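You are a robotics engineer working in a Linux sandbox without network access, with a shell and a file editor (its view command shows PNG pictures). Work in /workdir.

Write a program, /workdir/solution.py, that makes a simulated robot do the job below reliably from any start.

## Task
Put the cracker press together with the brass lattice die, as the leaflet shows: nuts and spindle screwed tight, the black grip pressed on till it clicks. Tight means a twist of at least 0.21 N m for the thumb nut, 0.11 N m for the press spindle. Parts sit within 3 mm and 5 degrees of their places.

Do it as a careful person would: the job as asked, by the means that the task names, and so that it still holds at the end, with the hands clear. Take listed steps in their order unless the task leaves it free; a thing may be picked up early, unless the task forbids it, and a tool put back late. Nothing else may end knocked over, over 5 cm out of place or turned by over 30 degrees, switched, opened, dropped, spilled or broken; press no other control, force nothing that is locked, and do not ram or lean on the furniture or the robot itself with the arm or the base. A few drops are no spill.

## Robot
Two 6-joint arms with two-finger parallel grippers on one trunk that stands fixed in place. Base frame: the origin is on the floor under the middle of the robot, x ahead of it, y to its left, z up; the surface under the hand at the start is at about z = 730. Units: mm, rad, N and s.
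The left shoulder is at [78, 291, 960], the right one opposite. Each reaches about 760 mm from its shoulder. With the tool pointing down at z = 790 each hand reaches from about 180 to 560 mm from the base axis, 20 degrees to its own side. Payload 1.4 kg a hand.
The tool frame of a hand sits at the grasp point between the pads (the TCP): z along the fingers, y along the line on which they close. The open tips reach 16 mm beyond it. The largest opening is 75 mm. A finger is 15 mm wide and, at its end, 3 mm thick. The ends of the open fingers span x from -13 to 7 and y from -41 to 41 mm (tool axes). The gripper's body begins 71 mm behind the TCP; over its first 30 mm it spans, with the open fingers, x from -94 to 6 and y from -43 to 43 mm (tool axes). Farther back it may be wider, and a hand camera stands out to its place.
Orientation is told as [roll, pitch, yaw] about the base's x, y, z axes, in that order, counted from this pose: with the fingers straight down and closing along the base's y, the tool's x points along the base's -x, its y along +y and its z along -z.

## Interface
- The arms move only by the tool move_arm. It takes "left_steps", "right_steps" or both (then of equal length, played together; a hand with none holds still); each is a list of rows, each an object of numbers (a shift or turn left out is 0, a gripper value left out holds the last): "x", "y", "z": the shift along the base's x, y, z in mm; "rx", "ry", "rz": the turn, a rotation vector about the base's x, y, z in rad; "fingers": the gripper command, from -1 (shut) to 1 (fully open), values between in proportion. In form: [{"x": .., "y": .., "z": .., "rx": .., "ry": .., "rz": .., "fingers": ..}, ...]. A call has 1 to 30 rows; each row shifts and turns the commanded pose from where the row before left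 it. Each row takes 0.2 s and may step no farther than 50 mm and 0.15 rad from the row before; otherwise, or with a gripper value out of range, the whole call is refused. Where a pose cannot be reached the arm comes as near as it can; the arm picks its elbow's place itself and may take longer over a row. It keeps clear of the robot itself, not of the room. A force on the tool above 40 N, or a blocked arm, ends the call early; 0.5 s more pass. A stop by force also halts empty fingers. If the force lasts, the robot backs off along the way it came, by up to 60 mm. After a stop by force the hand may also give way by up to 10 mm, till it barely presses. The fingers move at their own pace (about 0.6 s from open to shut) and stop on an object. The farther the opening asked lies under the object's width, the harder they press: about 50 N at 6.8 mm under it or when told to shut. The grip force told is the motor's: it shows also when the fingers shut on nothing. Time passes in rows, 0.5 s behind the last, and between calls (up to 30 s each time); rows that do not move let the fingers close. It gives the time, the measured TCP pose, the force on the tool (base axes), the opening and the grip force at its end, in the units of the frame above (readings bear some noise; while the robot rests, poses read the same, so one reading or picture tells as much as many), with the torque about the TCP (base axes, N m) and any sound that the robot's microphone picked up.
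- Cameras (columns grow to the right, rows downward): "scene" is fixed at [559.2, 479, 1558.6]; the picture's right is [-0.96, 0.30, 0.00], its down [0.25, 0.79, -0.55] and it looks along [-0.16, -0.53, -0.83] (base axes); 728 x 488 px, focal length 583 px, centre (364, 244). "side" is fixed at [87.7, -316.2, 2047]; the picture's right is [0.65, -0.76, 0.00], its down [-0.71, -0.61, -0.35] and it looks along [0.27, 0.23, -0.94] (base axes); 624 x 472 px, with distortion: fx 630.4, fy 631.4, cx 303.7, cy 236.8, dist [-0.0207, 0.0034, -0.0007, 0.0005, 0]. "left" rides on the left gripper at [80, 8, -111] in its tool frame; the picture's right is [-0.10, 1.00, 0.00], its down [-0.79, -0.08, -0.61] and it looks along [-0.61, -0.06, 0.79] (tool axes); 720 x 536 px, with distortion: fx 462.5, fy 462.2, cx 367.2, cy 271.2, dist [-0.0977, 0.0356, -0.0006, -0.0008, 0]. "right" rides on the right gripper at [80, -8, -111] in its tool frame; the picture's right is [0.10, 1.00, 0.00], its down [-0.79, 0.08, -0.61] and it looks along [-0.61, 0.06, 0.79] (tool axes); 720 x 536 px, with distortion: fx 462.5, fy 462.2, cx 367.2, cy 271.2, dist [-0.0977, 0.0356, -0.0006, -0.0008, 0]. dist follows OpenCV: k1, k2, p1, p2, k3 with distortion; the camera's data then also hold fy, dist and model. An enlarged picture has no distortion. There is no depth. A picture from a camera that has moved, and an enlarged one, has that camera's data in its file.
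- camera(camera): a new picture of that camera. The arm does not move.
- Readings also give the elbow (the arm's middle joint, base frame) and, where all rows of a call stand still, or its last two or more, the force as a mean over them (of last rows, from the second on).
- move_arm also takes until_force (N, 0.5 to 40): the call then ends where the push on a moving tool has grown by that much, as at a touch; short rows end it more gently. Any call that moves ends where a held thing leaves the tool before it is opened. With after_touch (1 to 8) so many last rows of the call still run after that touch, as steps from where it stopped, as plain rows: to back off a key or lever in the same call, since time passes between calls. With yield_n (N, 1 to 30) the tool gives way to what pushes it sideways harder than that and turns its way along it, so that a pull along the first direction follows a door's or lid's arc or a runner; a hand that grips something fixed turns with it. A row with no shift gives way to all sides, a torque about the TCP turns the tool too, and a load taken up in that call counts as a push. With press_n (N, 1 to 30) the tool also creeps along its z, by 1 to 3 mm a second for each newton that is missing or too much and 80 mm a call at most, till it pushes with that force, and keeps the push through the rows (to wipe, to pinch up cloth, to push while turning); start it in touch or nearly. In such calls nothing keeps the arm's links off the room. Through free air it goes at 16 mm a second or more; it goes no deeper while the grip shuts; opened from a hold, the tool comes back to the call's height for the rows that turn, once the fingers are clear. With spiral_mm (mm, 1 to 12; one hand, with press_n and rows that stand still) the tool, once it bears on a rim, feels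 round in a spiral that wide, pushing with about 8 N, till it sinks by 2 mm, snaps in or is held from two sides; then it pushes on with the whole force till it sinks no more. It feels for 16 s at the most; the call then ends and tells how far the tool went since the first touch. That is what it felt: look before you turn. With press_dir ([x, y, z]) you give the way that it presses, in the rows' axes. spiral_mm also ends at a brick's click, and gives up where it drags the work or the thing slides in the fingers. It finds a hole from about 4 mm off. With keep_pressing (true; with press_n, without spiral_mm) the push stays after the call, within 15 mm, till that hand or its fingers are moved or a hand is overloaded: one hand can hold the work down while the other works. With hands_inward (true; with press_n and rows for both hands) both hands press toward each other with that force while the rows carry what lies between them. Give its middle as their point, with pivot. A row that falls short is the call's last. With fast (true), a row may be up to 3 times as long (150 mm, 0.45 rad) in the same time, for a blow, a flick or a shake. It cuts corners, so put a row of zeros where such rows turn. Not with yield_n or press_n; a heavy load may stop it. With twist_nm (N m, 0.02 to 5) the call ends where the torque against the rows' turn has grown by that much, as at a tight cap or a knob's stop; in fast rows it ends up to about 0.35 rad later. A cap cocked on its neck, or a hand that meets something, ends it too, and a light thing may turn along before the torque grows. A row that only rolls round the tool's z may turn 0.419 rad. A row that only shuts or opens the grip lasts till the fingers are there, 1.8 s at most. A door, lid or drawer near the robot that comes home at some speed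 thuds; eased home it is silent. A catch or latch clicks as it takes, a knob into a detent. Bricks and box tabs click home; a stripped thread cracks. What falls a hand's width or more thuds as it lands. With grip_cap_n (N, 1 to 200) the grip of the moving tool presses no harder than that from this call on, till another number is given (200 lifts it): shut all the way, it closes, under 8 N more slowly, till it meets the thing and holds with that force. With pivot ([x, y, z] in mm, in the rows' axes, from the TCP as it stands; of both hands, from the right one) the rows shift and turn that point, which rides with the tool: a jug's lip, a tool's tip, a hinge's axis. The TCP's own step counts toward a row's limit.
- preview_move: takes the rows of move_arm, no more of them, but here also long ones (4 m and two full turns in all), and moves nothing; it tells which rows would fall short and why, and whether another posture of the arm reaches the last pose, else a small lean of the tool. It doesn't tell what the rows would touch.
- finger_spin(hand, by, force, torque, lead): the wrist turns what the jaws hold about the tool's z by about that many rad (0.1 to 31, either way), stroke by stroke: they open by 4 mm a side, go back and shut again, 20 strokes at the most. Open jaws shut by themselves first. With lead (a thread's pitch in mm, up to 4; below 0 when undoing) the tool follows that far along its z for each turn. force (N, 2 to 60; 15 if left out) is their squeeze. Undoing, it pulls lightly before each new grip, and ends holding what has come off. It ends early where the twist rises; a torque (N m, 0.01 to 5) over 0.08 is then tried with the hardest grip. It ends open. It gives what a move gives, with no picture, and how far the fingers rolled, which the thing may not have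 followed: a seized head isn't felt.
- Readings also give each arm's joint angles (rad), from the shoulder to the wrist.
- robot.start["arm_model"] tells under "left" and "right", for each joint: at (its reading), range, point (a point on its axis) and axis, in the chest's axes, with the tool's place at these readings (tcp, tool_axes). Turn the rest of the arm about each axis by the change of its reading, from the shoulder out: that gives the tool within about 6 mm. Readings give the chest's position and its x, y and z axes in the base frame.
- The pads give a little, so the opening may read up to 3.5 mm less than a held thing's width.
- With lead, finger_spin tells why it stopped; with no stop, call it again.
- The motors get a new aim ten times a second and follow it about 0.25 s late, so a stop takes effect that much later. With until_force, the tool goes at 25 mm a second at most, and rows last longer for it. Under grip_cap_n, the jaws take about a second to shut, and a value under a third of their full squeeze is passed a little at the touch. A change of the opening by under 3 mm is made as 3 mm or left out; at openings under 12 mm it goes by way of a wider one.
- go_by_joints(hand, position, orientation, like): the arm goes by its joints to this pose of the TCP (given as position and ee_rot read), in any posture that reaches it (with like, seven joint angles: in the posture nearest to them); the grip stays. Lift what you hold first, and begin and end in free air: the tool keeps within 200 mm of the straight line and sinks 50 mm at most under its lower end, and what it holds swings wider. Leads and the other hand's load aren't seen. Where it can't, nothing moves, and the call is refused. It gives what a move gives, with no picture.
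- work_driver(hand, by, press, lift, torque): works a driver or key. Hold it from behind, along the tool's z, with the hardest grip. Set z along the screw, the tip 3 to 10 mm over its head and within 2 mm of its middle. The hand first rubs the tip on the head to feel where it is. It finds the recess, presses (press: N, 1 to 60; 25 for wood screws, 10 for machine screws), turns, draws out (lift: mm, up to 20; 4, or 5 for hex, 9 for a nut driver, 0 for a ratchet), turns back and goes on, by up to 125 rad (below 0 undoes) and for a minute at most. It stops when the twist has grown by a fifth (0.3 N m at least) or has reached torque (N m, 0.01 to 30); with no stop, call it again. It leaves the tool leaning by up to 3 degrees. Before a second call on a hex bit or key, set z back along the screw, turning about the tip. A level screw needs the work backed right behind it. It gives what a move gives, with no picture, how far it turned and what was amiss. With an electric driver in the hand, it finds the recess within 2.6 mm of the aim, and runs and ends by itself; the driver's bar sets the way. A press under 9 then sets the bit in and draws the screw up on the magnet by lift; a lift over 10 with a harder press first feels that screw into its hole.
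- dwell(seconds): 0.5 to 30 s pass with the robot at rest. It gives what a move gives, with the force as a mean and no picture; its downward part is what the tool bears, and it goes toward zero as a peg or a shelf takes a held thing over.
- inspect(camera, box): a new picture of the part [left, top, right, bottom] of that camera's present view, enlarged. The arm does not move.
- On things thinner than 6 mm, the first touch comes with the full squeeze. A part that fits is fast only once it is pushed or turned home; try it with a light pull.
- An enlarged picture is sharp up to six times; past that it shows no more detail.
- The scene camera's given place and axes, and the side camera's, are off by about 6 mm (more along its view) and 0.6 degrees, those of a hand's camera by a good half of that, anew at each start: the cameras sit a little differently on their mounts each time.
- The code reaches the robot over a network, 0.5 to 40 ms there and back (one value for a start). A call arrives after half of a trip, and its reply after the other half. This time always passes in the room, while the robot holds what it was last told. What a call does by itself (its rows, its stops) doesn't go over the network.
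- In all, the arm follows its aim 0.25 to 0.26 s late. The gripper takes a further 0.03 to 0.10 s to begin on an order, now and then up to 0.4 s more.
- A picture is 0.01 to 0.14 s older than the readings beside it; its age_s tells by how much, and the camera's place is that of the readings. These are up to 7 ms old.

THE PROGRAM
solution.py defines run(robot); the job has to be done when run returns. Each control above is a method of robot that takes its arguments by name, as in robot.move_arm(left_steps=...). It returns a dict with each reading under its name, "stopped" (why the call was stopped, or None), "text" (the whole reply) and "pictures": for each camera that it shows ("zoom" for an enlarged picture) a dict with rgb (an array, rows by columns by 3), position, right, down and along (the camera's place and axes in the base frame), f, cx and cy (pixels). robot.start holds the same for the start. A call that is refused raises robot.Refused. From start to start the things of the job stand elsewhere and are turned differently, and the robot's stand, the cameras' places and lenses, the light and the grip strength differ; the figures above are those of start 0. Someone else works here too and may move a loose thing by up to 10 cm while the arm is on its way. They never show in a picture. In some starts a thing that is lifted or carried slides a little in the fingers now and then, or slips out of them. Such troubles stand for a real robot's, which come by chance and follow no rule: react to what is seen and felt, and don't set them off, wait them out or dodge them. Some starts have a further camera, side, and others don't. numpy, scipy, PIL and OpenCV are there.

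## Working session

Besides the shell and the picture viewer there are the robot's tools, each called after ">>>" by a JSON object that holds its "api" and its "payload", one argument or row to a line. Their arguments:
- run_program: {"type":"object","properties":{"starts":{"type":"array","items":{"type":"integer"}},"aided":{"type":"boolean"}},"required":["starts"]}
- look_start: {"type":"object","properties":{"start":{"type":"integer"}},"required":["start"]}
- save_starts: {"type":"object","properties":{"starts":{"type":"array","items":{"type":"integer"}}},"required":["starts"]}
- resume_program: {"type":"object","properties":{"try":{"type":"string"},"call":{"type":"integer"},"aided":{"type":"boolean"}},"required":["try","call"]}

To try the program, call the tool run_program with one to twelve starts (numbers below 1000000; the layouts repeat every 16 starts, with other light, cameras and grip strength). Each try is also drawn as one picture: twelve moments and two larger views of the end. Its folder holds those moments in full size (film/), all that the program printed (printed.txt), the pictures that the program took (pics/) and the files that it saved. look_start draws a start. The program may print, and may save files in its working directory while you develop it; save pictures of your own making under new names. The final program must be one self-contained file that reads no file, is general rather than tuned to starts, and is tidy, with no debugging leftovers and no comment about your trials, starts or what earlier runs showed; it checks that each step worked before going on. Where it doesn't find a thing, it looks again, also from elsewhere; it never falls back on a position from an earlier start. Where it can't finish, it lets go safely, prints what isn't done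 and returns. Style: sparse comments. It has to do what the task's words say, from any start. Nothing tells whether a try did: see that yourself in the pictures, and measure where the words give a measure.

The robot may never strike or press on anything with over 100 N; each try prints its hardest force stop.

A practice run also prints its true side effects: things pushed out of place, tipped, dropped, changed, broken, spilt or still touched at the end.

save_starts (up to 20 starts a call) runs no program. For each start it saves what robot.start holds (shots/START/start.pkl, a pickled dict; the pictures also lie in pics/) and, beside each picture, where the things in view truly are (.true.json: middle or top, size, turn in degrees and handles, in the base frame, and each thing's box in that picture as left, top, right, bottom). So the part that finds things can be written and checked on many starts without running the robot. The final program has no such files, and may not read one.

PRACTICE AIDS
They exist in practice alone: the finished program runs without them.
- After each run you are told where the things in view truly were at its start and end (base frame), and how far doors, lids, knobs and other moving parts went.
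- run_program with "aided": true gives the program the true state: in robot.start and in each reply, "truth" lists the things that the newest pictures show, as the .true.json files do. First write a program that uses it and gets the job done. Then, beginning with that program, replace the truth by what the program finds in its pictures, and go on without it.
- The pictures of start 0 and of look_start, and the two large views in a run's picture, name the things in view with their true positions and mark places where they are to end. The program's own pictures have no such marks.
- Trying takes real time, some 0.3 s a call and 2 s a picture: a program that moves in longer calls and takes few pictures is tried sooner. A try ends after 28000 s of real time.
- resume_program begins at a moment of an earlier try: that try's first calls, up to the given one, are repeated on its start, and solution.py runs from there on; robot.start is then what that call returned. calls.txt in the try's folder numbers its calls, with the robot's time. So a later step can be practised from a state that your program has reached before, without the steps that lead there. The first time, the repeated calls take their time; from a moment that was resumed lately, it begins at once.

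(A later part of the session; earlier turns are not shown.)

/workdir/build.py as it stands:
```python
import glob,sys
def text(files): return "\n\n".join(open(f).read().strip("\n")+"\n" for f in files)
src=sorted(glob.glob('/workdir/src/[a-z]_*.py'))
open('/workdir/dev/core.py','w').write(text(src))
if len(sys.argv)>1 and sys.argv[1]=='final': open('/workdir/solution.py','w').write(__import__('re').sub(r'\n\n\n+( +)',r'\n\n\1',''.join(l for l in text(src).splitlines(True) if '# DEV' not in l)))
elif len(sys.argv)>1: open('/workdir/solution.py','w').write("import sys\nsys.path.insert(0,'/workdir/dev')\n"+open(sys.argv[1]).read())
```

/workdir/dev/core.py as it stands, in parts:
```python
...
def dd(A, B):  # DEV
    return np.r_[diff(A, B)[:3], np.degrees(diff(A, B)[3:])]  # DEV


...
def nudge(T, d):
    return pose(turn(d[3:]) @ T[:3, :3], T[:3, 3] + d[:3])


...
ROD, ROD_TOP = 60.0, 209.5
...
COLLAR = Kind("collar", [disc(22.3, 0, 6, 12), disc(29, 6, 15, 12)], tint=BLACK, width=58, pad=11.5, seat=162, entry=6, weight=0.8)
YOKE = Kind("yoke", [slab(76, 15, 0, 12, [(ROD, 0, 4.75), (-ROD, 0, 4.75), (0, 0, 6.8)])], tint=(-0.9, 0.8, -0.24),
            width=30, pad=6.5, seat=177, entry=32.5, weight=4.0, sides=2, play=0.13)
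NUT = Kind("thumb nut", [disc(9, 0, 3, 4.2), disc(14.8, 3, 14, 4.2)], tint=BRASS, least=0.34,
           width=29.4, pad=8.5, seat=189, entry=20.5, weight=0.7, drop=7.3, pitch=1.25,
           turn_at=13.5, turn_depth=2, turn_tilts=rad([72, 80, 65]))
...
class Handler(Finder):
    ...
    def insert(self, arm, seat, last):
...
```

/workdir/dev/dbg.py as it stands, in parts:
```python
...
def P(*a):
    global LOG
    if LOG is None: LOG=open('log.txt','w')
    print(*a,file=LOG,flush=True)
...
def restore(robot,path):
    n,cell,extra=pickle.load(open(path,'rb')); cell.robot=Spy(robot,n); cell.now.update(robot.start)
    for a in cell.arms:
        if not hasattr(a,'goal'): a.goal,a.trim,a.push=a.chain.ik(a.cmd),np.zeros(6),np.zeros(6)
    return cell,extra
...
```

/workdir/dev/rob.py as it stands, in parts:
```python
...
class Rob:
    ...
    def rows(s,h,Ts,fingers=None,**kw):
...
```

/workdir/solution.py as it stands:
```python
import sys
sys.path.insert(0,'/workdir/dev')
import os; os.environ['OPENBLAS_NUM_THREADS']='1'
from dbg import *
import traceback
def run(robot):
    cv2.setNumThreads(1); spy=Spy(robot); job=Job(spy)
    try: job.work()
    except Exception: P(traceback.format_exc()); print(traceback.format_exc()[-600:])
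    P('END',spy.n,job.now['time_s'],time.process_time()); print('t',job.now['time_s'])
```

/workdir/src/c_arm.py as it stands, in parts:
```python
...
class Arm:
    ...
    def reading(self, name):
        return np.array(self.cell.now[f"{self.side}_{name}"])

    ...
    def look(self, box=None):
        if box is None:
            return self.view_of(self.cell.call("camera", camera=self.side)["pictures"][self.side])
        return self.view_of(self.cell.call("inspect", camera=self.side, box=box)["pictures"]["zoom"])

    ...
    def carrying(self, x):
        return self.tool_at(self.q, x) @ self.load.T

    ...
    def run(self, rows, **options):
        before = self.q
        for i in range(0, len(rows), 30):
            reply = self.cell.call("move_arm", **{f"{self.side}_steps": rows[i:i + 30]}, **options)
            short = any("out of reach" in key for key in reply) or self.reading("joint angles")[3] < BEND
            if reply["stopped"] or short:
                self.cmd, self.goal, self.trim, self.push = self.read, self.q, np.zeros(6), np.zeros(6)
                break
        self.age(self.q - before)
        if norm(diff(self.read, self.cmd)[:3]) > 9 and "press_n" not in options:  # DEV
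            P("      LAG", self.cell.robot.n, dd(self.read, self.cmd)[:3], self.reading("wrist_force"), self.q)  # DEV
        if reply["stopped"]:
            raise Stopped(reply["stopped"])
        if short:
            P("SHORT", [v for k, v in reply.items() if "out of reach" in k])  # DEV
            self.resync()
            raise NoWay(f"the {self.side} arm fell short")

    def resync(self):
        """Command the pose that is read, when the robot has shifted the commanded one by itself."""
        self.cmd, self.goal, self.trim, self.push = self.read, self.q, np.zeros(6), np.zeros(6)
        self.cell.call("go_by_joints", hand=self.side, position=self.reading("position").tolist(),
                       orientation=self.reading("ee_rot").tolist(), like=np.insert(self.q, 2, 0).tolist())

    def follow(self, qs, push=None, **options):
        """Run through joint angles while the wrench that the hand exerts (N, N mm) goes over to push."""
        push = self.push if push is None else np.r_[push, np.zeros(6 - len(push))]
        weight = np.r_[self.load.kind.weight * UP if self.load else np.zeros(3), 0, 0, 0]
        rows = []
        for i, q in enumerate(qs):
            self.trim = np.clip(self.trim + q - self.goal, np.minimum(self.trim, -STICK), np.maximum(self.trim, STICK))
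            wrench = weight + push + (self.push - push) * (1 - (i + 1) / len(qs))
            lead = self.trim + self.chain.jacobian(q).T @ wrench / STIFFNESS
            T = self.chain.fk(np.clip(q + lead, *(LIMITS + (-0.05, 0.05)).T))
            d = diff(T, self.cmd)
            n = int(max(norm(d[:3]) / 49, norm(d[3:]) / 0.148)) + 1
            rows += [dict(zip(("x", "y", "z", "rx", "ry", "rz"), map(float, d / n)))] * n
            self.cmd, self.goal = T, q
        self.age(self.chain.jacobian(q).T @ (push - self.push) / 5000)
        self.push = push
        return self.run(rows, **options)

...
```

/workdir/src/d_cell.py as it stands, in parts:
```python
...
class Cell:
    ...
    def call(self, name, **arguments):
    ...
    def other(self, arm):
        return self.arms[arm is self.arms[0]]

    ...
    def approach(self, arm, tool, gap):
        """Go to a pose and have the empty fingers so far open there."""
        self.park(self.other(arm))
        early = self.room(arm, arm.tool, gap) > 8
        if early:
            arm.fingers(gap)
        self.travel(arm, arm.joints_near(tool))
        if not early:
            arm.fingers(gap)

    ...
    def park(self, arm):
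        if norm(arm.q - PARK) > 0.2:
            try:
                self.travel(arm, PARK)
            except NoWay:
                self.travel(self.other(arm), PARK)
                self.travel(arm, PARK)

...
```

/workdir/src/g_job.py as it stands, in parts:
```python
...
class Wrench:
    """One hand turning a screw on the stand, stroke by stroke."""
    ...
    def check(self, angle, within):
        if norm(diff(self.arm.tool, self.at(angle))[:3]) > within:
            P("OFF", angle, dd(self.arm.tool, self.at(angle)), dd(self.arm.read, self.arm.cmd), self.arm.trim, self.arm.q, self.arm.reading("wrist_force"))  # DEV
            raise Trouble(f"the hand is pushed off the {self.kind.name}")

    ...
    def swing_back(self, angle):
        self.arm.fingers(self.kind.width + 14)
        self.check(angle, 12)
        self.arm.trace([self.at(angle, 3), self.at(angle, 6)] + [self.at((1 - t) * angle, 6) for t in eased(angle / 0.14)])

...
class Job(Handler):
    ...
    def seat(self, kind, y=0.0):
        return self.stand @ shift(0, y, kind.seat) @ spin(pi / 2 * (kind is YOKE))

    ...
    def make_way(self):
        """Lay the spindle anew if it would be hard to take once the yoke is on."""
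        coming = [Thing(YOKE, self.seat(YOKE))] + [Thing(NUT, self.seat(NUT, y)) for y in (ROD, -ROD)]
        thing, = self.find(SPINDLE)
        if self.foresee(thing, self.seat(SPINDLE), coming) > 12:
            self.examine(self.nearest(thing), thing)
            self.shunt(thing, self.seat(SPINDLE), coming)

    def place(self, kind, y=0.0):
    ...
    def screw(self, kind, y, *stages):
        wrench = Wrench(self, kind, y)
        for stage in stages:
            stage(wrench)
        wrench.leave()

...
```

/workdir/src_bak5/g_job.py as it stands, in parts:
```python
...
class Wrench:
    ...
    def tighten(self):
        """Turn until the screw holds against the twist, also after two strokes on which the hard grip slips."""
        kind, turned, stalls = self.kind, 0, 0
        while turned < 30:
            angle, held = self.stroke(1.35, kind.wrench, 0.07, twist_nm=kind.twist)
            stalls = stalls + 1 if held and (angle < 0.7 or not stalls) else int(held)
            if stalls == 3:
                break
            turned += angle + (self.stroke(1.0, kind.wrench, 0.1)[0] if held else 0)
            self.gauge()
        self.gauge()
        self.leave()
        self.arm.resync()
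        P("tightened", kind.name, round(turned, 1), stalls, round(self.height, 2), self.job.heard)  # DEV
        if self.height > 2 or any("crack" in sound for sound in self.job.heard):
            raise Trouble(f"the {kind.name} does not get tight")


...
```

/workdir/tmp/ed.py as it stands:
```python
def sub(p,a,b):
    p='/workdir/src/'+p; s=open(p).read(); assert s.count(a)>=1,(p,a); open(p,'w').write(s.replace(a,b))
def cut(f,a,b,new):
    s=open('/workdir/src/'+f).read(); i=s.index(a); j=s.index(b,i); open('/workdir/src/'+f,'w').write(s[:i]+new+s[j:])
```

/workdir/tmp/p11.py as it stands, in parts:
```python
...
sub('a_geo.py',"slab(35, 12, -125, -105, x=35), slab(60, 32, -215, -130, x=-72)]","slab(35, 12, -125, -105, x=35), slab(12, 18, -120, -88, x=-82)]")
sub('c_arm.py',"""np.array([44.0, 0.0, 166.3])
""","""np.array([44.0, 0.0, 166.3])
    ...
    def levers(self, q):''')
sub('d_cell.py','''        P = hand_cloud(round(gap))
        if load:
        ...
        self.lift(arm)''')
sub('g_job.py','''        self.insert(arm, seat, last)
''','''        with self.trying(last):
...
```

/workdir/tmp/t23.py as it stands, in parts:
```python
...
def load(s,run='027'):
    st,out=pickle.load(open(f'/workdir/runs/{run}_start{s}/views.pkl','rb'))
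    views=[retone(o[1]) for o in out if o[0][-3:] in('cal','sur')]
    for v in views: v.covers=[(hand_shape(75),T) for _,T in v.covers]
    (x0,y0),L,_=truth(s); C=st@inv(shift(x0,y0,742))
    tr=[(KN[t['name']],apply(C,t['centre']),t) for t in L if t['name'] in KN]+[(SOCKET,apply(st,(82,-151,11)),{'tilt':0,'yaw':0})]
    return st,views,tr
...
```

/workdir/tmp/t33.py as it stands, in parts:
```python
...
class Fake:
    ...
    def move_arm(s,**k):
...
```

```bash
cd /workdir; sed -n '625,670p' runs/047_start66/log.txt | cut -c1-200; echo ...;  sed -n '915,936p' runs/047_start66/log.txt | cut -c1-200
```

```text
      LAG 1364 [11.69  1.6  -0.  ] [-7.1 11.7 -2.8] [0.85 0.87 0.85 1.04 2.51 1.09]
      LAG 1365 [11.6   2.51 -0.42] [ 1.1 -0.9  1.5] [0.85 0.87 0.89 1.01 2.5  1.09]
      LAG 1366 [12.18  2.02 -3.86] [ 6.9 -9.   1.8] [0.86 0.86 0.91 1.01 2.51 1.11]
      LAG 1367 [11.65  1.78 -5.87] [ 2.1 -2.4  0. ] [0.86 0.86 0.91 1.02 2.51 1.11]
      LAG 1368 [11.44  2.23 -6.34] [ 0.7  1.3 -0.9] [0.85 0.86 0.9  1.02 2.51 1.12]
      LAG 1369 [12.24  3.24 -5.4 ] [ 5.1 -8.6  1.2] [0.85 0.86 0.9  1.03 2.51 1.12]
    grip [ 4.99  1.52 -1.75]
      LAG 1370 [12.04  3.04 -4.3 ] [ 5.7 -8.7  1.8] [0.85 0.85 0.91 1.02 2.5  1.11]
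    stroke 2.09 27.4 12.9 0.09 [ 2.22 -2.95 -1.41]
      LAG 1373 [11.89  2.2   0.5 ] [-4.   6.7 -0.9] [0.85 0.88 0.84 1.05 2.5  1.09]
  gauge spindle 0.3 [ 0.   -0.66  1.34] count 0.0 []
      LAG 1375 [10.61  1.01 -1.68] [ 1.3 -1.7  0.9] [0.84 0.87 0.88 1.02 2.5  1.09]
      LAG 1376 [13.03  2.25 -4.15] [  7.3 -10.6   2.5] [0.85 0.86 0.9  1.02 2.51 1.11]
      LAG 1377 [12.17  2.68 -6.31] [ 0.2 -0.4 -1.1] [0.85 0.86 0.9  1.03 2.51 1.12]
      LAG 1378 [12.29  2.46 -5.37] [ 0.1  2.1 -1.6] [0.85 0.86 0.89 1.04 2.51 1.12]
      LAG 1379 [11.34  1.13 -3.64] [ 2.  -5.2  0.5] [0.83 0.7  1.2  0.67 2.42 0.84]
      LAG 1380 [10.63  1.37 -3.04] [ 2.8 -4.6  0.4] [0.81 0.59 1.41 0.43 2.31 0.63]
      LAG 1381 [11.57  1.58 -4.08] [-3.6  3.1 -1.1] [0.78 0.52 1.55 0.25 2.18 0.46]
      LAG 1382 [10.44  0.62 -3.26] [ 5.9 -5.1  0.1] [0.75 0.46 1.65 0.13 2.02 0.32]
      LAG 1383 [10.83  0.92 -3.56] [ 1.6 -2.1  0.3] [0.71 0.43 1.71 0.06 1.87 0.2 ]
      LAG 1384 [10.73  1.63 -4.57] [-1.8  0.  -0.9] [0.66 0.41 1.75 0.02 1.69 0.08]
      LAG 1385 [11.02  0.55 -3.7 ] [ 0.9 -0.2 -1. ] [ 0.62  0.4   1.76  0.    1.52 -0.03]
      LAG 1386 [9.56 0.78 0.28] [-3.2  2.7 -0.8] [ 0.58  0.41  1.73  0.03  1.36 -0.15]
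      LAG 1387 [ 9.94 -1.23  2.4 ] [-4.7  1.8 -1.3] [ 0.54  0.45  1.66  0.09  1.18 -0.27]
      LAG 1388 [ 8.93 -1.46  0.52] [-3.7  1.5 -1.1] [ 0.5   0.49  1.59  0.18  1.03 -0.4 ]
      LAG 1393 [11.76  3.36  0.17] [-2.   3.6  0.1] [0.84 0.86 0.88 1.02 2.5  1.08]
      LAG 1394 [12.17  2.47  2.56] [ 0.9 -0.8  1.3] [0.84 0.86 0.89 1.01 2.5  1.08]
      LAG 1395 [13.45  1.63 -2.28] [ 0.8 -2.6  0.2] [0.85 0.86 0.91 1.01 2.51 1.1 ]
      LAG 1396 [12.41  2.09 -5.14] [-0.3  1.1 -0.9] [0.85 0.86 0.91 1.01 2.51 1.11]
      LAG 1397 [12.08  2.69 -6.6 ] [ 1.3 -1.2 -1. ] [0.85 0.86 0.91 1.02 2.51 1.11]
      LAG 1398 [11.76  2.34 -4.18] [ 2.1 -3.9  1.3] [0.85 0.85 0.91 1.02 2.5  1.11]
    grip [ 4.94  0.61 -0.86]
      LAG 1399 [11.56  2.54 -4.38] [ 0.7  3.  -0.2] [0.85 0.85 0.9  1.02 2.51 1.11]
      LAG 1400 [10.33  0.78 -4.12] [  4.9 -10.4  -0.2] [0.84 0.7  1.19 0.68 2.43 0.86]
    piece 0.16 27.0 28.7 0.32 -0.01 0.67 [2.44 1.27 2.19] None []
      LAG 1402 [ 9.88 -1.02 -4.41] [ 1.2 -4.8  0.3] [0.81 0.6  1.4  0.43 2.32 0.68]
    piece 0.32 27.4 29.0 0.25 0.09 0.66 [1.67 1.55 2.6 ] None []
      LAG 1404 [12.09 -2.5  -4.64] [ 2.9 -5.2  0.2] [0.78 0.53 1.53 0.25 2.18 0.49]
    piece 0.48 27.0 28.0 0.24 0.06 0.63 [-0.28  0.94  2.69] None []
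      LAG 1406 [12.66 -3.54 -4.59] [ 3.7 -5.8 -0.4] [0.75 0.48 1.63 0.12 2.03 0.35]
    piece 0.64 27.0 28.0 0.37 0.05 0.66 [3.07 1.29 0.06] None []
      LAG 1408 [13.96 -5.5  -4.13] [ 7.9 -9.5  0.1] [0.71 0.44 1.71 0.02 1.86 0.21]
OFF 0.8 [12.2  -1.77 -1.58 -0.93 -0.71 -0.46] [13.96 -5.5  -4.13 -0.87 -0.56 -0.38] [-0.   -0.02  0.02 -0.   -0.   -0.  ] [0.71 0.44 1.71 0.02 1.86 0.21] [ 7.9 -9.5  0.1]
TROUBLE the hand is pushed off the spindle 1408 2378.2
      LAG 1409 [13.66 -6.4  -4.83] [ 1.  -1.6 -0.3] [0.71 0.44 1.7  0.02 1.86 0.21]
      LAG 1410 [10.97  0.83 -5.83] [-3.4  2.3 -1.2] [0.69 0.42 1.55 0.19 1.84 0.19]
...
      LAG 1659 [12.56  2.11 -7.61] [ 0.6  0.2 -1.2] [0.86 0.86 0.91 1.02 2.51 1.11]
      LAG 1660 [12.18  2.2  -8.34] [-0.9  2.4 -1.5] [0.86 0.86 0.9  1.03 2.51 1.11]
      LAG 1661 [12.37  2.66 -8.17] [ 3.4 -5.5  0.6] [0.85 0.86 0.9  1.03 2.51 1.12]
    grip [ 5.24  0.7  -3.27]
      LAG 1662 [12.37  3.56 -4.77] [-2.1  2.2 -0.3] [0.85 0.86 0.89 1.04 2.51 1.12]
      LAG 1663 [  3.8  -11.36   0.78] [-3.2 -1.5  0.8] [ 0.47  0.59  1.41  0.39  0.81 -0.61]
    stroke 1.83 26.6 9.9 0.16 [  4.87 -10.16  -0.19]
      LAG 1664 [ 9.   -4.56  0.08] [-0.2 -1.7  1.5] [ 0.46  0.59  1.41  0.39  0.82 -0.62]
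      LAG 1665 [12.35  1.38 -2.62] [-3.1  7.5 -3.1] [0.85 0.88 0.84 1.05 2.5  1.09]
      LAG 1666 [12.55  1.6  -2.7 ] [ 4.8 -7.9  2.3] [0.84 0.88 0.87 1.02 2.5  1.09]
      LAG 1667 [14.35  0.94 -6.25] [ 2.4 -2.9  0.7] [0.85 0.87 0.89 1.02 2.51 1.11]
      LAG 1668 [14.39  2.38 -8.49] [-4.7  7.9 -1.8] [0.85 0.87 0.9  1.02 2.51 1.11]
      LAG 1669 [13.02  2.66 -8.95] [-6.1 10.4 -3.9] [0.86 0.87 0.89 1.03 2.51 1.12]
      LAG 1670 [13.04  2.03 -7.31] [-0.4  1.  -1.2] [0.85 0.87 0.88 1.04 2.51 1.12]
    grip [ 5.46  0.18 -1.96]
      LAG 1671 [13.04  3.03 -6.81] [ 2.3 -2.   0.8] [0.85 0.87 0.88 1.04 2.51 1.12]
      LAG 1672 [  3.8  -11.26  -1.3 ] [-4.7 -2.2  0.6] [ 0.47  0.59  1.42  0.38  0.82 -0.61]
    stroke 1.83 26.6 10.4 0.2 [  4.86 -10.05  -2.25]
      LAG 1673 [  2.6  -12.66  -0.8 ] [-0.4  0.7  0. ] [ 0.48  0.59  1.42  0.38  0.81 -0.61]
OFF 1.825403959015607 [  3.65 -11.46  -1.76  -0.94  -0.09  -1.95] [  2.6  -12.66  -0.8   -0.96  -0.2   -1.89] [-0.  0. -0.  0. -0. -0.] [ 0.48  0.59  1.42  0.38  0.81 -0.61] [-0.4  0.7  0. ]
TROUBLE the hand is pushed off the spindle 1673 2835.7
      LAG 1674 [13.22  2.07 -1.8 ] [-1.8  1.5 -0.8] [ 0.47  0.62  1.29  0.49  0.81 -0.64]
```

```bash
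cd /workdir; for r in runs/047_start* runs/043_start*; do echo -n "$r $(grep -c LAG $r/log.txt): "; grep LAG $r/log.txt | awk '{printf "%s ",$2}' | cut -c1-130; echo; done; grep -n -B14 -A6 -m1 "LAG" runs/047_start88/log.txt | cut -c1-170
```

```text
runs/047_start64 61: 56 58 60 61 62 63 65 84 85 86 87 88 103 111 124 126 128 129 130 131 132 134 136 156 206 244 268 269 270 271 272 273 275 279 280 28

runs/047_start65 50: 53 55 57 58 59 101 115 117 119 120 121 122 123 124 128 157 158 159 160 219 220 221 223 224 225 226 227 228 230 234 235 236 237 238

runs/047_start66 594: 154 156 158 159 160 161 162 179 180 181 183 184 185 186 187 203 224 226 228 229 230 231 232 233 235 236 237 239 241 243 328 355 41

runs/047_start68 47: 56 59 61 62 63 110 111 113 114 115 116 117 129 148 150 152 153 154 155 156 157 159 186 187 249 250 260 263 283 284 285 286 288 292

runs/047_start71 84: 56 58 60 61 62 66 68 70 85 86 88 89 90 91 92 104 108 130 132 134 135 136 137 138 139 141 167 186 198 205 207 208 209 234 235 236 2

runs/047_start72 165: 123 125 127 128 129 130 131 132 134 136 138 161 162 163 176 180 199 201 203 204 205 206 207 208 210 211 213 215 217 219 286 322 32

runs/047_start76 373: 55 58 60 61 62 63 65 86 87 88 89 90 106 124 126 128 129 130 131 132 133 137 200 235 238 242 243 244 245 246 250 251 254 257 258 41

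runs/047_start78 74: 53 55 57 58 59 60 61 62 84 85 87 88 89 90 91 100 102 110 128 130 132 133 134 135 136 137 139 141 143 167 172 234 235 237 241 242 2

runs/047_start80 55: 55 57 59 60 61 83 84 85 86 98 117 119 121 122 123 124 125 126 128 144 188 223 246 247 248 249 251 255 256 257 258 259 260 300 459 

runs/047_start84 86: 58 61 63 64 65 66 91 92 93 103 107 130 132 134 135 136 137 138 139 141 143 144 146 148 150 152 178 206 241 250 271 272 273 274 275

runs/047_start87 72: 48 80 174 176 178 179 180 181 182 183 185 218 222 244 246 248 249 250 251 252 254 256 258 260 287 372 438 441 488 490 491 492 493 

runs/047_start88 259: 53 55 57 58 59 60 103 125 127 129 130 131 132 136 224 226 230 231 232 233 234 237 432 576 586 612 613 622 626 628 629 630 631 632 

runs/043_start48 0: 
runs/043_start49 40: 51 53 55 56 57 58 59 60 92 96 111 113 115 116 117 118 119 121 141 142 197 199 200 201 202 203 204 206 210 211 212 213 214 215 218 

runs/043_start51 131: 55 57 59 60 61 92 96 117 119 121 122 123 124 125 126 201 203 204 205 206 207 208 210 214 215 216 217 218 219 222 402 560 561 562 5

runs/043_start53 172: 56 58 60 61 62 64 66 83 84 86 87 88 89 90 107 156 158 160 161 162 163 164 165 228 249 250 251 252 254 255 256 257 258 259 261 265 

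runs/043_start54 64: 60 62 64 65 166 168 169 170 171 172 188 238 240 242 243 244 245 246 247 249 332 333 334 336 337 338 339 340 341 343 347 348 349 35

runs/043_start57 93: 93 96 98 99 100 101 103 120 121 123 124 140 144 162 164 166 167 168 169 170 171 173 238 268 269 271 272 273 274 275 276 279 283 28

runs/043_start58 52: 47 48 183 225 264 267 269 271 272 273 274 275 276 278 307 309 311 315 335 337 339 340 341 342 343 344 346 371 399 432 434 438 439 

runs/043_start59 49: 59 61 63 64 65 104 125 127 129 130 131 132 133 134 136 215 216 217 219 220 221 222 223 224 226 230 231 232 233 234 235 238 244 273

runs/043_start60 46: 144 147 149 150 151 152 153 154 156 177 178 179 180 181 194 211 213 215 216 217 218 219 220 222 276 285 313 316 320 321 322 323 32

runs/043_start61 94: 126 128 130 131 132 133 134 135 154 155 157 158 159 160 161 171 175 179 199 201 203 204 205 206 207 208 210 236 280 303 304 305 30

runs/043_start62 73: 57 59 61 62 63 64 65 66 91 92 93 94 95 104 108 130 132 134 135 136 137 139 163 232 233 234 235 237 241 242 243 244 245 246 249 252

runs/043_start63 96: 57 59 61 62 63 64 65 83 84 85 87 88 89 90 91 104 122 124 126 127 128 129 130 131 133 216 217 218 220 221 222 223 224 225 227 231 2

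4-fingers 0.6
5-fingers 0.53
6-calibrate left [0.74 0.79 0.72 0.83 0.77] [-0.71 -0.81  1.   -1.06 -1.33  0.51] [-6.39 -6.36  3.77]
7-calibrate right [0.75 0.76 0.9  0.86 0.72] [-1.04 -0.12  0.1   2.53 -1.38  0.84] [ 4.97 -3.78  0.7 ]
8-survey [('barrel', 0.76, -21, 290, 40, 0), ('g ring', 1.04, -147, 134, 4, 0), ('piston', 0.84, -15, 175, 25, 0), ('collar', 0.78, 101, 255, 8, 0), ('ce die', 0.75, -130
9-===== 1 set in the lattice die
10-CHECKPOINT 01 40 t 63.1
11-examine lattice die 0.8 [-130, 5, 17, 0] gone []
12-plan lattice die right 0.9 [30. 30.]
13-  seen lattice die 0.58 [ 0.94  0.42  0.72  0.05 -0.05 -0.  ]
14-  at [-0.35  0.75  0.42  0.11 -0.06  0.3 ]
15-  seen lattice die 0.63 [-1.03  1.07  0.54 -0.15  0.18  0.  ]
16-  at [ 0.56 -0.42 -0.15  0.26 -0.24  0.3 ]
17-  gap lattice die 43.9 56.7
18:      LAG 53 [ -8.69 -10.1  -15.74] [ 0.5  2.  -6. ] [ 0.79  0.37  2.12  0.07  1.59 -0.03]
19-  load lattice die 0.68 0.68 0 [ 0.35 -0.01 -0.   -0.06  0.11  0.04] 43.9
20-      LAG 55 [ -9.38  -2.89 -11.78] [-3.2 -2.5 -4.1] [0.65 0.62 1.46 0.51 1.84 0.43]
21-  load lattice die 0.69 0.69 0.73 [-0.46  0.06  0.24 -0.07  0.09  0.04] 43.9
22-      LAG 57 [ -9.85  -3.16 -10.27] [-0.3  0.8 -2.1] [0.65 0.63 1.51 0.46 1.85 0.43]
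23-      LAG 58 [ -9.19  -4.47 -11.95] [-1.5 -1.2 -2.7] [0.65 0.64 1.51 0.46 1.85 0.43]
24-      LAG 59 [ -8.53  -4.14 -11.33] [-0.1  0.  -2.1] [0.65 0.64 1.51 0.46 1.85 0.43]
```

```bash
cd /workdir; awk '/LAG 432/,/LAG 649/' runs/047_start88/log.txt | cut -c1-150 | head -130
```

```text
      LAG 432 [-3.05 -1.66 -9.13] [-10.1  -0.1  -1.5] [ 0.09  1.05  0.98  0.95  1.08 -1.36]
  load thumb nut 0.69 0.69 0 [-0.54  0.55  0.95 -0.15  0.55  0.09] 28.1
  load thumb nut 0.79 0.79 0.67 [-0.54 -0.16  0.82 -0.01  0.18  0.  ] 28.1
  load thumb nut 0.77 0.77 0.71 [-0.01 -0.44  0.82 -0.07 -0.24  0.04] 28.1
    err [ 0.47  0.19 12.08  0.03 -0.06  0.03] [5.5 3.1 1.2]
  load thumb nut 0.77 0.77 0.7 [-0.36  0.34  0.16  0.19  0.58 -0.12] 28.1
    err [ 1.57  0.54  7.27 -0.51  0.65  0.08] [1.6 1.2 2.3]
  seated thumb nut 0.7 [ 0.16 -0.27  0.63  0.09 -0.35 -0.  ]
===== 11 run a thumb nut down
CHECKPOINT 11 448 t 719.5
sweep right 2.1 72.0
  gauge thumb nut 0.64 [0.55 0.2  7.34] count 7.3 []
    grip [-0.88 -0.11 -1.53]
    stroke 2.09 28.1 14.7 0.06 [-0.47 -0.13  0.33]
    grip [ 0.21 -0.33  1.06]
    stroke 2.09 28.4 9.8 0.02 [ 1.67 -0.58  0.97]
    grip [ 1.02  0.34 -0.8 ]
    stroke 2.09 28.1 10.3 0.09 [ 0.8  -0.47 -1.7 ]
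  gauge thumb nut 0.62 [ 0.07 -0.05  6.24] count 6.07 []
    grip [ 1.01 -0.48 -0.58]
    stroke 2.09 29.2 14.9 0.05 [-0.39 -1.11  2.58]
    grip [ 0.01 -0.6  -1.18]
    stroke 2.09 29.2 12.4 0.05 [-0.24 -1.18 -0.12]
    grip [ 0.44  0.26 -0.5 ]
    stroke 2.09 28.1 15.1 0.15 [-0.39  0.   -0.07]
  gauge thumb nut 0.61 [ 0.12 -0.03  5.01] count 4.91 []
    grip [ 1.33 -0.42 -0.1 ]
    stroke 2.09 28.4 9.3 0.03 [ 0.66 -1.8   0.4 ]
    grip [0.86 0.99 0.2 ]
    stroke 2.09 28.8 14.3 0.09 [-0.73 -0.62  2.82]
    grip [ 1.15 -0.88  0.42]
    stroke 2.09 28.1 11.7 0.06 [ 3.4  -1.55  4.01]
  gauge thumb nut 0.59 [0.59 0.21 3.8 ] count 3.71 []
    grip [ 0.72 -0.51 -1.44]
    stroke 2.09 28.1 10.5 0.05 [ 2.75 -1.63  1.74]
    grip [ 0.37 -1.41 -0.21]
    stroke 2.09 28.4 10.3 -0.01 [ 1.68 -1.68  1.9 ]
    grip [-1.    1.25  0.97]
    stroke 2.09 28.4 10.7 0.12 [ 2.44 -2.26  2.16]
  gauge thumb nut 0.54 [0.37 0.08 2.68] count 2.51 []
    grip [-0.04 -0.66 -0.65]
    stroke 2.09 28.4 10.1 0.11 [ 2.22 -1.51  0.31]
    grip [ 0.18 -0.66  1.63]
    stroke 2.09 28.4 10.4 0.08 [ 1.81 -2.32  1.57]
      LAG 576 [ 7.03  1.14 -5.73] [3.7 0.2 0.3] [ 0.17  0.7   1.3   1.04  0.33 -1.54]
    grip [ 1.39  0.6  -0.18]
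    stroke 2.09 28.4 10.4 -0.01 [ 2.66 -2.52  0.34]
  gauge thumb nut 0.58 [0.24 0.04 1.6 ] count 1.34 []
      LAG 586 [ 5.45  1.15 -7.12] [-0.4 -0.2 -1. ] [ 0.17  0.7   1.3   1.04  0.33 -1.55]
    grip [ 3.05 -0.47  1.42]
    stroke 2.09 28.4 10.7 0.01 [ 2.67 -2.46  0.49]
    grip [ 2.24 -0.7   0.4 ]
    stroke 2.09 28.4 10.7 0.02 [ 2.34 -2.49  0.53]
    grip [2.07 0.28 0.72]
    stroke 2.09 28.4 10.9 0.1 [ 3.58 -3.02  0.07]
  gauge thumb nut 0.51 [0.2  0.01 0.49] count 0.22 []
      LAG 612 [ 8.33  1.19 -4.63] [-2.2  2.7 -2. ] [ 0.17  0.71  1.3   1.03  0.33 -1.54]
      LAG 613 [ 7.92 -0.38 -5.35] [-4.6  1.6  0.6] [ 0.17  0.71  1.3   1.04  0.33 -1.54]
    grip [ 1.83  0.96 -0.73]
    stroke 1.78 28.4 11.6 0.14 [ 3.07 -1.48  0.72]
  gauge thumb nut 0.53 [ 0.12 -0.05  0.16] count 0.0 []
      LAG 622 [ 6.81  1.21 -6.76] [-6.4  2.8 -2.6] [ 0.17  0.71  1.18  1.15  0.33 -1.54]
===== 12 snug a thumb nut
CHECKPOINT 12 622 t 1053.9
sweep right 2.1 72.0
      LAG 626 [9.66 1.23 2.76] [ 1.  -0.5  1.7] [ 0.17  0.71  1.2   1.12  0.33 -1.53]
  gauge thumb nut 0.52 [0.42 0.2  0.02] count 0.08 []
      LAG 628 [8.48 1.61 2.76] [ 0.6 -0.3  0.3] [ 0.18  0.73  1.26  1.04  0.33 -1.54]
      LAG 629 [ 8.43  2.34 -4.12] [ 3.7 -0.6 -0.2] [ 0.17  0.72  1.29  1.04  0.33 -1.55]
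      LAG 630 [ 8.42  1.22 -4.44] [ 8.9 -1.4  0.6] [ 0.17  0.7   1.31  1.02  0.33 -1.54]
      LAG 631 [ 7.61  2.18 -4.99] [ 6.3 -0.8  0.7] [ 0.18  0.7   1.31  1.02  0.33 -1.53]
      LAG 632 [ 7.47  2.31 -5.58] [ 1.4 -0.3 -1.3] [ 0.18  0.7   1.3   1.03  0.34 -1.54]
    grip [ 1.64  0.96 -2.04]
    stroke 1.63 28.4 11.0 0.07 [ 4.05  0.24 -1.42]
    grip [ 1.58 -0.21  0.98]
    stroke 1.63 28.4 9.8 0.02 [ 5.11 -1.26  1.35]
  gauge thumb nut 0.58 [ 0.25  0.04 -0.3 ] count 0.0 []
      LAG 649 [ 6.28  1.59 -7.78] [ 2.9 -0.8 -1.2] [ 0.17  0.71  1.3   1.03  0.33 -1.55]
```

```bash
cd /workdir; for s in 88 66 76 72; do echo $s; grep "LAG" runs/047_start$s/log.txt | grep "\[-0\.4[0-9] -0\.[01][0-9]* *1\.7" | cut -c1-70; done
```

```text
88
      LAG 671 [ 7.8  1.2 -5.4] [ 0.5  0.1 -0.6] [-0.43 -0.08  1.75  1.
      LAG 731 [10.68  2.57 -4.49] [ 0.3 -0.7  0.1] [-0.43 -0.07  1.75 
      LAG 872 [10.2  1.2 -6.2] [-0.1  0.  -0.6] [-0.43 -0.07  1.74  1.
      LAG 911 [12.1  0.2 -5.4] [ 0.9  0.9 -1.1] [-0.43 -0.07  1.74  1.
      LAG 950 [13.9  1.5 -4.5] [ 0.9 -0.3 -0.1] [-0.42 -0.06  1.73  1.
      LAG 969 [13.87  1.96 -3.59] [ 6.  -2.2  3.5] [-0.43 -0.06  1.73 
      LAG 988 [13.48  2.57 -3.79] [ 1.2  0.1 -0.3] [-0.43 -0.06  1.73 
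      LAG 1028 [13.9  2.  -4.8] [ 1.4 -0.4  1.1] [-0.42 -0.07  1.73  1
      LAG 1068 [11.8  1.1 -5.3] [-0.4  0.  -0.6] [-0.43 -0.07  1.73  1
      LAG 1108 [13.5  1.5 -4.5] [-0.4  0.2 -0.1] [-0.43 -0.07  1.73  1
66
      LAG 979 [9.05 0.21 2.01] [1.8 0.5 1. ] [-0.44 -0.07  1.72  1.21 
      LAG 1411 [14.14  3.2  -1.13] [ 1.6 -0.1  0.4] [-0.44 -0.07  1.71
      LAG 1414 [12.78  2.03 -1.59] [4.  1.8 3.2] [-0.44 -0.06  1.72  1
      LAG 1508 [13.22  0.58 -2.13] [1.6 0.3 1.1] [-0.43 -0.08  1.73  1
      LAG 1511 [11.58  0.43 -4.19] [ 0.  -0.9 -1.2] [-0.43 -0.06  1.73
      LAG 1636 [14.77  0.66 -3.02] [ 0.4 -0.4 -0.5] [-0.42 -0.07  1.73
      LAG 1639 [14.68 -0.07 -4.89] [0.3 0.4 0.3] [-0.43 -0.06  1.73  1
      LAG 1675 [13.88  1.33 -4.69] [1.8 0.5 0.9] [-0.44 -0.06  1.73  1
      LAG 1678 [13.48  0.33 -4.69] [ 1.7 -0.2  0.7] [-0.43 -0.06  1.73
      LAG 1764 [14.26  2.   -4.07] [ 1.7 -0.7  0.1] [-0.43 -0.07  1.73
      LAG 1767 [13.48  0.83 -7.49] [ 1.6 -0.5 -1.1] [-0.43 -0.06  1.74
      LAG 1823 [14.38 -0.07 -6.59] [ 0.2  1.2 -0.7] [-0.43 -0.06  1.74
      LAG 1826 [14.28  0.23 -6.39] [-0.8 -0.3  1.1] [-0.43 -0.06  1.74
      LAG 1844 [14.88 -0.57 -6.19] [1.7 0.1 0.9] [-0.43 -0.06  1.74  1
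      LAG 1847 [13.58 -1.17 -6.19] [ 1.  -0.7 -0.5] [-0.42 -0.06  1.74
      LAG 1874 [14.08 -2.27 -5.59] [ 0.3 -0.5 -1. ] [-0.42 -0.06  1.74
76
      LAG 908 [ 3.48  4.4  -8.7 ] [ 0.4  0.  -1.1] [-0.43 -0.1   1.77 
      LAG 1219 [ 6.55 -2.41 -8.89] [ 1.2 -0.5  2.2] [-0.45 -0.09  1.78
      LAG 1271 [ 7.05 -1.71 -7.79] [ 4.1 -2.   3.5] [-0.44 -0.09  1.77
      LAG 1317 [ 7.25 -3.41 -8.19] [ 0.9 -1.2  0.2] [-0.45 -0.09  1.77
      LAG 1430 [ 4.43 -2.78 -8.41] [ 1.6 -0.8 -0.2] [-0.46 -0.09  1.77
      LAG 1485 [ 5.58 -3.53 -6.99] [ 1.4  0.  -0.3] [-0.46 -0.09  1.77
72
      LAG 1253 [-8.59 -2.51 -1.1 ] [-0.2 -0.4 -0.1] [-0.46 -0.14  1.79
      LAG 1265 [-8.67 -1.02  2.59] [1.7 0.2 0.5] [-0.46 -0.14  1.77  1
```

```bash
cd /workdir; cat > tmp/e9.py <<'EOF'
import numpy as np
def run(robot):
    def show(tag,r): print(tag,r['right_position'],r['right_ee_rot'],r['right_wrist_force'],r['time_s'])
    mv=lambda rows: robot.move_arm(right_steps=rows)
    show('start',mv([{'x':10},{'x':-10}]))
    for k,step,back in (('x',.04,-.04),('x',.004,-.004),('rz',.0004,-.0004),('rz',.00004,-.00004)):
        for i in range(8): r=mv([{k:step+(.5 if k=='x' else .003)*(-1)**j} for j in range(29)]+[{k:29*back-(.5 if k=='x' else .003)}])
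        show(f'{k} {step}',mv([{'x':10,'rz':.05},{'x':-10,'rz':-.05}]))
    r=mv([{}]); show('a',r)
    for i in range(3):
        r=robot.go_by_joints(hand='right',position=r['right_position'],orientation=r['right_ee_rot'],like=r['right_joint angles']); show('gbj',r)
EOF
cp tmp/e9.py solution.py; grep CHECKPOINT runs/047_start65/log.txt runs/047_start71/log.txt runs/047_start88/log.txt| tr '\n' ';' | sed 's/runs.047_start//g; s/.log.txt:CHECKPOINT//g'; cat runs/046_start51/log.txt | cut -c1-200 | head -0; ls runs/04[456]*/ | head -20
```

```text
65 00 0 t 0.0;65 01 40 t 62.1;65 02 66 t 114.7;65 03 102 t 151.9;65 04 133 t 188.4;65 05 168 t 225.1;65 06 209 t 267.0;65 07 209 t 267.0;65 08 248 t 319.3;65 09 348 t 488.9;65 10 466 t 766.5;65 11 505 t 820.1;65 12 623 t 1104.0;65 13 672 t 1210.5;65 14 765 t 1358.9;65 15 860 t 1500.9;65 16 897 t 1545.1;65 17 1148 t 2026.3;65 18 1243 t 2177.4;71 00 0 t 0.0;71 01 40 t 59.9;71 02 75 t 119.9;71 03 109 t 155.3;71 04 146 t 199.2;71 05 181 t 245.6;71 06 224 t 299.4;71 07 224 t 299.4;71 08 263 t 347.7;71 09 294 t 393.0;71 10 420 t 688.6;71 11 463 t 741.1;71 12 616 t 1052.6;71 13 656 t 1134.4;71 14 761 t 1287.2;71 15 861 t 1446.2;71 16 905 t 1503.2;71 17 1155 t 1960.0;71 18 1194 t 2002.0;88 00 0 t 0.0;88 01 40 t 63.1;88 02 67 t 106.2;88 03 104 t 148.3;88 04 141 t 195.2;88 05 175 t 233.7;88 06 203 t 264.8;88 07 203 t 264.8;88 08 243 t 323.2;88 09 281 t 372.1;88 10 409 t 673.8;88 11 448 t 719.5;88 12 622 t 1053.9;88 13 730 t 1255.2;88 14 837 t 1422.8;runs/044_start51/:
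calls.txt
film
film.png
log.txt
pics
printed.txt
s0158_examine.pkl
s0209_examine.pkl
solution.py
v0161_seen.pkl
v0168_seen.pkl
v0173_load.pkl
v0175_load.pkl
v0179_load.pkl
v0181_load.pkl
v0206_seated.pkl
v0212_seen.pkl
v0222_seen.pkl
v0229_load.pkl
```

>>> {"api": "run_program", "payload": {
  "starts": [0]
}}

```text
start 0: the program ran to its end; ended at 216 s after 41 calls; force stops 0; side effects: none; picture: runs/048_start0/film.png
truly, at the start (base frame, mm): lattice die middle [470.0, 151.0, 759.0], turned -80.0 degrees; sealing ring middle [377.0, 47.0, 746.0], turned -108.0 degrees; press barrel middle [562.0, 120.0, 782.0], turned 165.0 degrees; piston middle [482.0, 56.0, 767.0], turned -55.0 degrees; barrel collar middle [560.0, 209.0, 749.0], turned 80.0 degrees; press yoke middle [355.0, -85.0, 748.0], turned -90.0 degrees; thumb nut middle [582.0, -108.0, 749.0], turned 52.0 degrees; thumb nut middle [326.0, -324.0, 749.0], turned 76.0 degrees; press spindle middle [598.0, -206.0, 756.0], turned -47.0 degrees; hand grip middle [404.0, -342.0, 757.0], turned -16.0 degrees; star die middle [350.0, 165.0, 759.0], turned -90.0 degrees; press stand middle [485.0, -75.0, 847.0], turned -90.0 degrees; plywood work board middle [570.0, -75.0, 747.0], turned -90.0 degrees; leaflet middle [734.0, -75.0, 875.0], turned -90.0 degrees
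truly, at the end (base frame, mm): lattice die middle [470.0, 151.0, 759.0], turned -80.0 degrees; sealing ring middle [377.0, 47.0, 746.0], turned -108.0 degrees; press barrel middle [562.0, 120.0, 782.0], turned 165.0 degrees; piston middle [482.0, 56.0, 767.0], turned -55.0 degrees; barrel collar middle [560.0, 209.0, 749.0], turned 80.0 degrees; press yoke middle [355.0, -85.0, 748.0], turned -90.0 degrees; thumb nut middle [582.0, -108.0, 749.0], turned 52.0 degrees; thumb nut middle [326.0, -324.0, 749.0], turned 76.0 degrees; press spindle middle [598.0, -206.0, 756.0], turned -47.0 degrees; hand grip middle [404.0, -342.0, 757.0], turned -16.0 degrees; star die middle [350.0, 165.0, 759.0], turned -90.0 degrees; press stand middle [485.0, -75.0, 847.0], turned -90.0 degrees; plywood work board middle [570.0, -75.0, 747.0], turned -90.0 degrees
start [309.3, -128.4, 983.4] [0.002, 0.003, 0.0] [2.5, 0.0, 0.2] 1.0
x 0.04 [299.3, -130.2, 983.8] [0.0, 0.007, 0.009] [2.6, 1.4, 1.3] 54.0
x 0.004 [298.4, -128.4, 984.1] [0.0, 0.007, 0.007] [2.5, 0.7, 1.5] 107.1
rz 0.0004 [298.1, -128.4, 983.6] [0.0, 0.009, -0.009] [1.6, 1.2, 1.0] 160.1
rz 4e-05 [299.7, -129.3, 984.7] [0.002, 0.005, -0.021] [6.7, 3.8, 1.9] 213.2
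a [299.0, -128.5, 984.5] [0.0, 0.005, -0.019] [3.4, 1.7, 1.4] 213.9
gbj [298.9, -128.8, 984.0] [0.0, 0.007, -0.019] [-0.8, -0.9, -0.3] 214.6
gbj [299.2, -128.8, 984.0] [0.0, 0.007, -0.019] [0.2, 0.0, 1.5] 215.3
gbj [299.1, -128.8, 984.0] [0.0, 0.007, -0.019] [-0.9, 0.3, 0.3] 216.1
```

```bash
cd /workdir; cat > tmp/p12.py <<'EOF'
from ed import *
sub('c_arm.py','''            rows += [dict(zip(("x", "y", "z", "rx", "ry", "rz"), map(float, d / n)))] * n
            self.cmd, self.goal = T, q
''','''            row = np.r_[np.round(d[:3] / n, 1), d[3:] / n]  # the robot takes shifts in tenths of a millimetre
            rows += [dict(zip(("x", "y", "z", "rx", "ry", "rz"), map(float, row)))] * n
            self.cmd, self.goal = nudge(self.cmd, n * row), q
''')
cut('c_arm.py','    def resync(self):','    def follow(','''    def resync(self):
        """Command the pose that is read, since the commanded one drifts from the sum of the rows."""
        read, q = self.read, self.q
        with suppress(Trouble):
            self.cell.call("go_by_joints", hand=self.side, position=self.reading("position").tolist(),
                           orientation=self.reading("ee_rot").tolist(), like=np.insert(q, 2, 0).tolist())
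            self.cmd, self.goal, self.trim, self.push = read, q, np.zeros(6), np.zeros(6)

''')
sub('d_cell.py','''        self.park(self.other(arm))
        early =''','''        self.park(self.other(arm))
        arm.resync()
        early =''')
sub('g_job.py','''        self.check(angle, 12)
''','''        self.arm.resync()
        self.check(angle, 14)
''')
sub('c_arm.py','''            P("      LAG", self.cell.robot.n,''','''            self.load or P("      LAG", self.cell.robot.n,''')
EOF
cd tmp; python3 p12.py; cd ..; cat > tmp/e10.py <<'EOF'
import os; os.environ['OPENBLAS_NUM_THREADS']='1'
from dbg import *
import traceback,dbg,core
np.set_printoptions(precision=2,suppress=True,linewidth=200)
def state(j):
    t=j.robot.truth; x0=np.round((j.centre[:2]-(485,25))/50)*50+(485,25)
    return ' | '.join(f"{k.split()[-1]} {np.array(t[k]['centre'][:2])-x0}" for k in ('press stand','lattice die','press barrel','piston','barrel collar','press yoke') if k in t and t[k]['centre'][2]>800)
def run(robot):
    cv2.setNumThreads(1); s=os.getcwd().split('start')[-1]
    j,_=restore(robot,f'/workdir/runs/047_start{s}/ck_05.pkl')
    cl=j.check_load
    def check_load(arm):
        r=cl(arm); P('      TRUE',state(j),' mine',dd(arm.carrying(arm.x),j.seat(arm.load.kind))[:3]); return r
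    j.check_load=check_load
    rel=j.release
    def release(arm):
        r=rel(arm); arm.look(); P('      RELEASED',state(j)); return r
    j.release=release
    try:
        j.place(COLLAR); j.make_way(); j.place(YOKE); P('YOKE',state(j))
        j.place(NUT,ROD); P('NUT',state(j)); j.screw(NUT,ROD,Wrench.run_down); P('DOWN',state(j))
    except Exception: P(traceback.format_exc())
EOF
python3 build.py tmp/e10.py
```

```text
(no output)
```

>>> {"api": "resume_program", "payload": {
  "try": "047_start65",
  "call": 168,
  "aided": true
}}

```text
start 65: the program ran to its end; ended at 326 s after 87 calls; force stops 0; side effects: none; picture: runs/049_start65/film.png
truly, at the start (base frame, mm): lattice die middle [441.0, 287.0, 759.0], turned -16.0 degrees; sealing ring middle [312.0, 172.0, 746.0], turned -26.0 degrees; press barrel middle [565.0, 175.0, 782.0], turned -90.0 degrees; piston middle [465.0, 175.0, 767.0], turned -90.0 degrees; barrel collar middle [585.0, 260.0, 749.0], turned -157.0 degrees; press yoke middle [368.0, 43.0, 748.0], turned 82.0 degrees; thumb nut middle [336.0, -88.0, 749.0], turned -148.0 degrees; thumb nut middle [325.0, -292.0, 740.0], turned 25.0 degrees; press spindle middle [404.0, -225.0, 756.0], turned 158.0 degrees; hand grip middle [523.0, -277.0, 757.0], turned 40.0 degrees; star die middle [350.0, 265.0, 759.0], turned -90.0 degrees; press stand middle [485.0, 25.0, 847.0], turned -90.0 degrees; plywood work board middle [570.0, 25.0, 747.0], turned -90.0 degrees
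truly, at the end (base frame, mm): lattice die middle [484.0, 25.0, 823.0], turned -14.0 degrees; sealing ring middle [484.0, 25.0, 826.0], turned -5.0 degrees; press barrel middle [485.0, 26.0, 870.0], turned -135.0 degrees; piston middle [484.0, 26.0, 865.0], turned -106.0 degrees; barrel collar middle [484.0, 27.0, 911.0], turned 166.0 degrees; press yoke middle [485.0, 26.0, 925.0], turned 90.0 degrees; thumb nut middle [336.0, -88.0, 749.0], turned -148.0 degrees; thumb nut middle [325.0, -292.0, 740.0], turned 25.0 degrees; press spindle middle [405.0, -222.0, 756.0], turned 72.0 degrees; hand grip middle [523.0, -277.0, 757.0], turned 40.0 degrees; press stand middle [485.0, 25.0, 847.0], turned -90.0 degrees; plywood work board middle [570.0, 25.0, 747.0], turned -90.0 degrees; star die middle [350.0, 265.0, 759.0], turned -90.0 degrees; orange t-shirt middle [560.0, -428.0, 752.0], its own corners (two of the hem, then the upper outer ends) [[583.0, -479.0, 733.0], [554.0, -424.0, 732.0], [622.0, -396.0, 731.0], [445.0, -472.0, 731.0]], the middle of its top edge [525.0, -383.0, 732.0], 22% lying open; leaflet middle [734.0, 25.0, 875.0], turned -90.0 degrees; folded teal t-shirt middle [443.0, -727.0, 761.0], turned -89.0 degrees
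```

>>> {"api": "resume_program", "payload": {
  "try": "047_start71",
  "call": 181,
  "aided": true
}}

```text
start 71: the program ran to its end; ended at 711 s after 291 calls; force stops 0; side effects: none; picture: runs/050_start71/film.png
truly, at the start (base frame, mm): lattice die middle [495.0, 165.0, 759.0], turned -90.0 degrees; sealing ring middle [366.0, -212.0, 746.0], turned -155.0 degrees; press barrel middle [615.0, 75.0, 782.0], turned -90.0 degrees; piston middle [515.0, 75.0, 767.0], turned -90.0 degrees; barrel collar middle [601.0, 200.0, 749.0], turned 28.0 degrees; press yoke middle [362.0, -68.0, 748.0], turned 79.0 degrees; thumb nut middle [451.0, -342.0, 749.0], turned -108.0 degrees; thumb nut middle [383.0, -390.0, 743.0], turned -172.0 degrees; press spindle middle [523.0, -264.0, 756.0], turned -131.0 degrees; hand grip middle [519.0, -342.0, 757.0], turned -63.0 degrees; star die middle [400.0, 165.0, 759.0], turned -90.0 degrees; orange t-shirt middle [610.0, -528.0, 752.0], its own corners (two of the hem, then the upper outer ends) [[633.0, -579.0, 733.0], [604.0, -524.0, 732.0], [672.0, -496.0, 731.0], [495.0, -572.0, 731.0]], the middle of its top edge [575.0, -483.0, 732.0], 22% lying open
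truly, at the end (base frame, mm): lattice die middle [534.0, -75.0, 823.0], turned -136.0 degrees; sealing ring middle [534.0, -75.0, 826.0], turned -176.0 degrees; press barrel middle [534.0, -74.0, 870.0], turned -75.0 degrees; piston middle [534.0, -75.0, 865.0], turned -111.0 degrees; barrel collar middle [532.0, -74.0, 911.0], turned 22.0 degrees; press yoke middle [534.0, -76.0, 925.0], turned 90.0 degrees; thumb nut middle [535.0, -15.0, 938.0], turned 91.0 degrees; thumb nut middle [384.0, -391.0, 742.0], turned -173.0 degrees; press spindle middle [521.0, -262.0, 756.0], turned 142.0 degrees; hand grip middle [519.0, -342.0, 757.0], turned -63.0 degrees; press stand middle [535.0, -75.0, 847.0], turned -90.0 degrees; plywood work board middle [620.0, -75.0, 747.0], turned -90.0 degrees; leaflet middle [784.0, -75.0, 875.0], turned -90.0 degrees; star die middle [400.0, 165.0, 759.0], turned -90.0 degrees; orange t-shirt middle [610.0, -528.0, 752.0], its own corners (two of the hem, then the upper outer ends) [[633.0, -579.0, 733.0], [604.0, -524.0, 732.0], [672.0, -496.0, 731.0], [495.0, -572.0, 731.0]], the middle of its top edge [575.0, -483.0, 732.0], 22% lying open
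```

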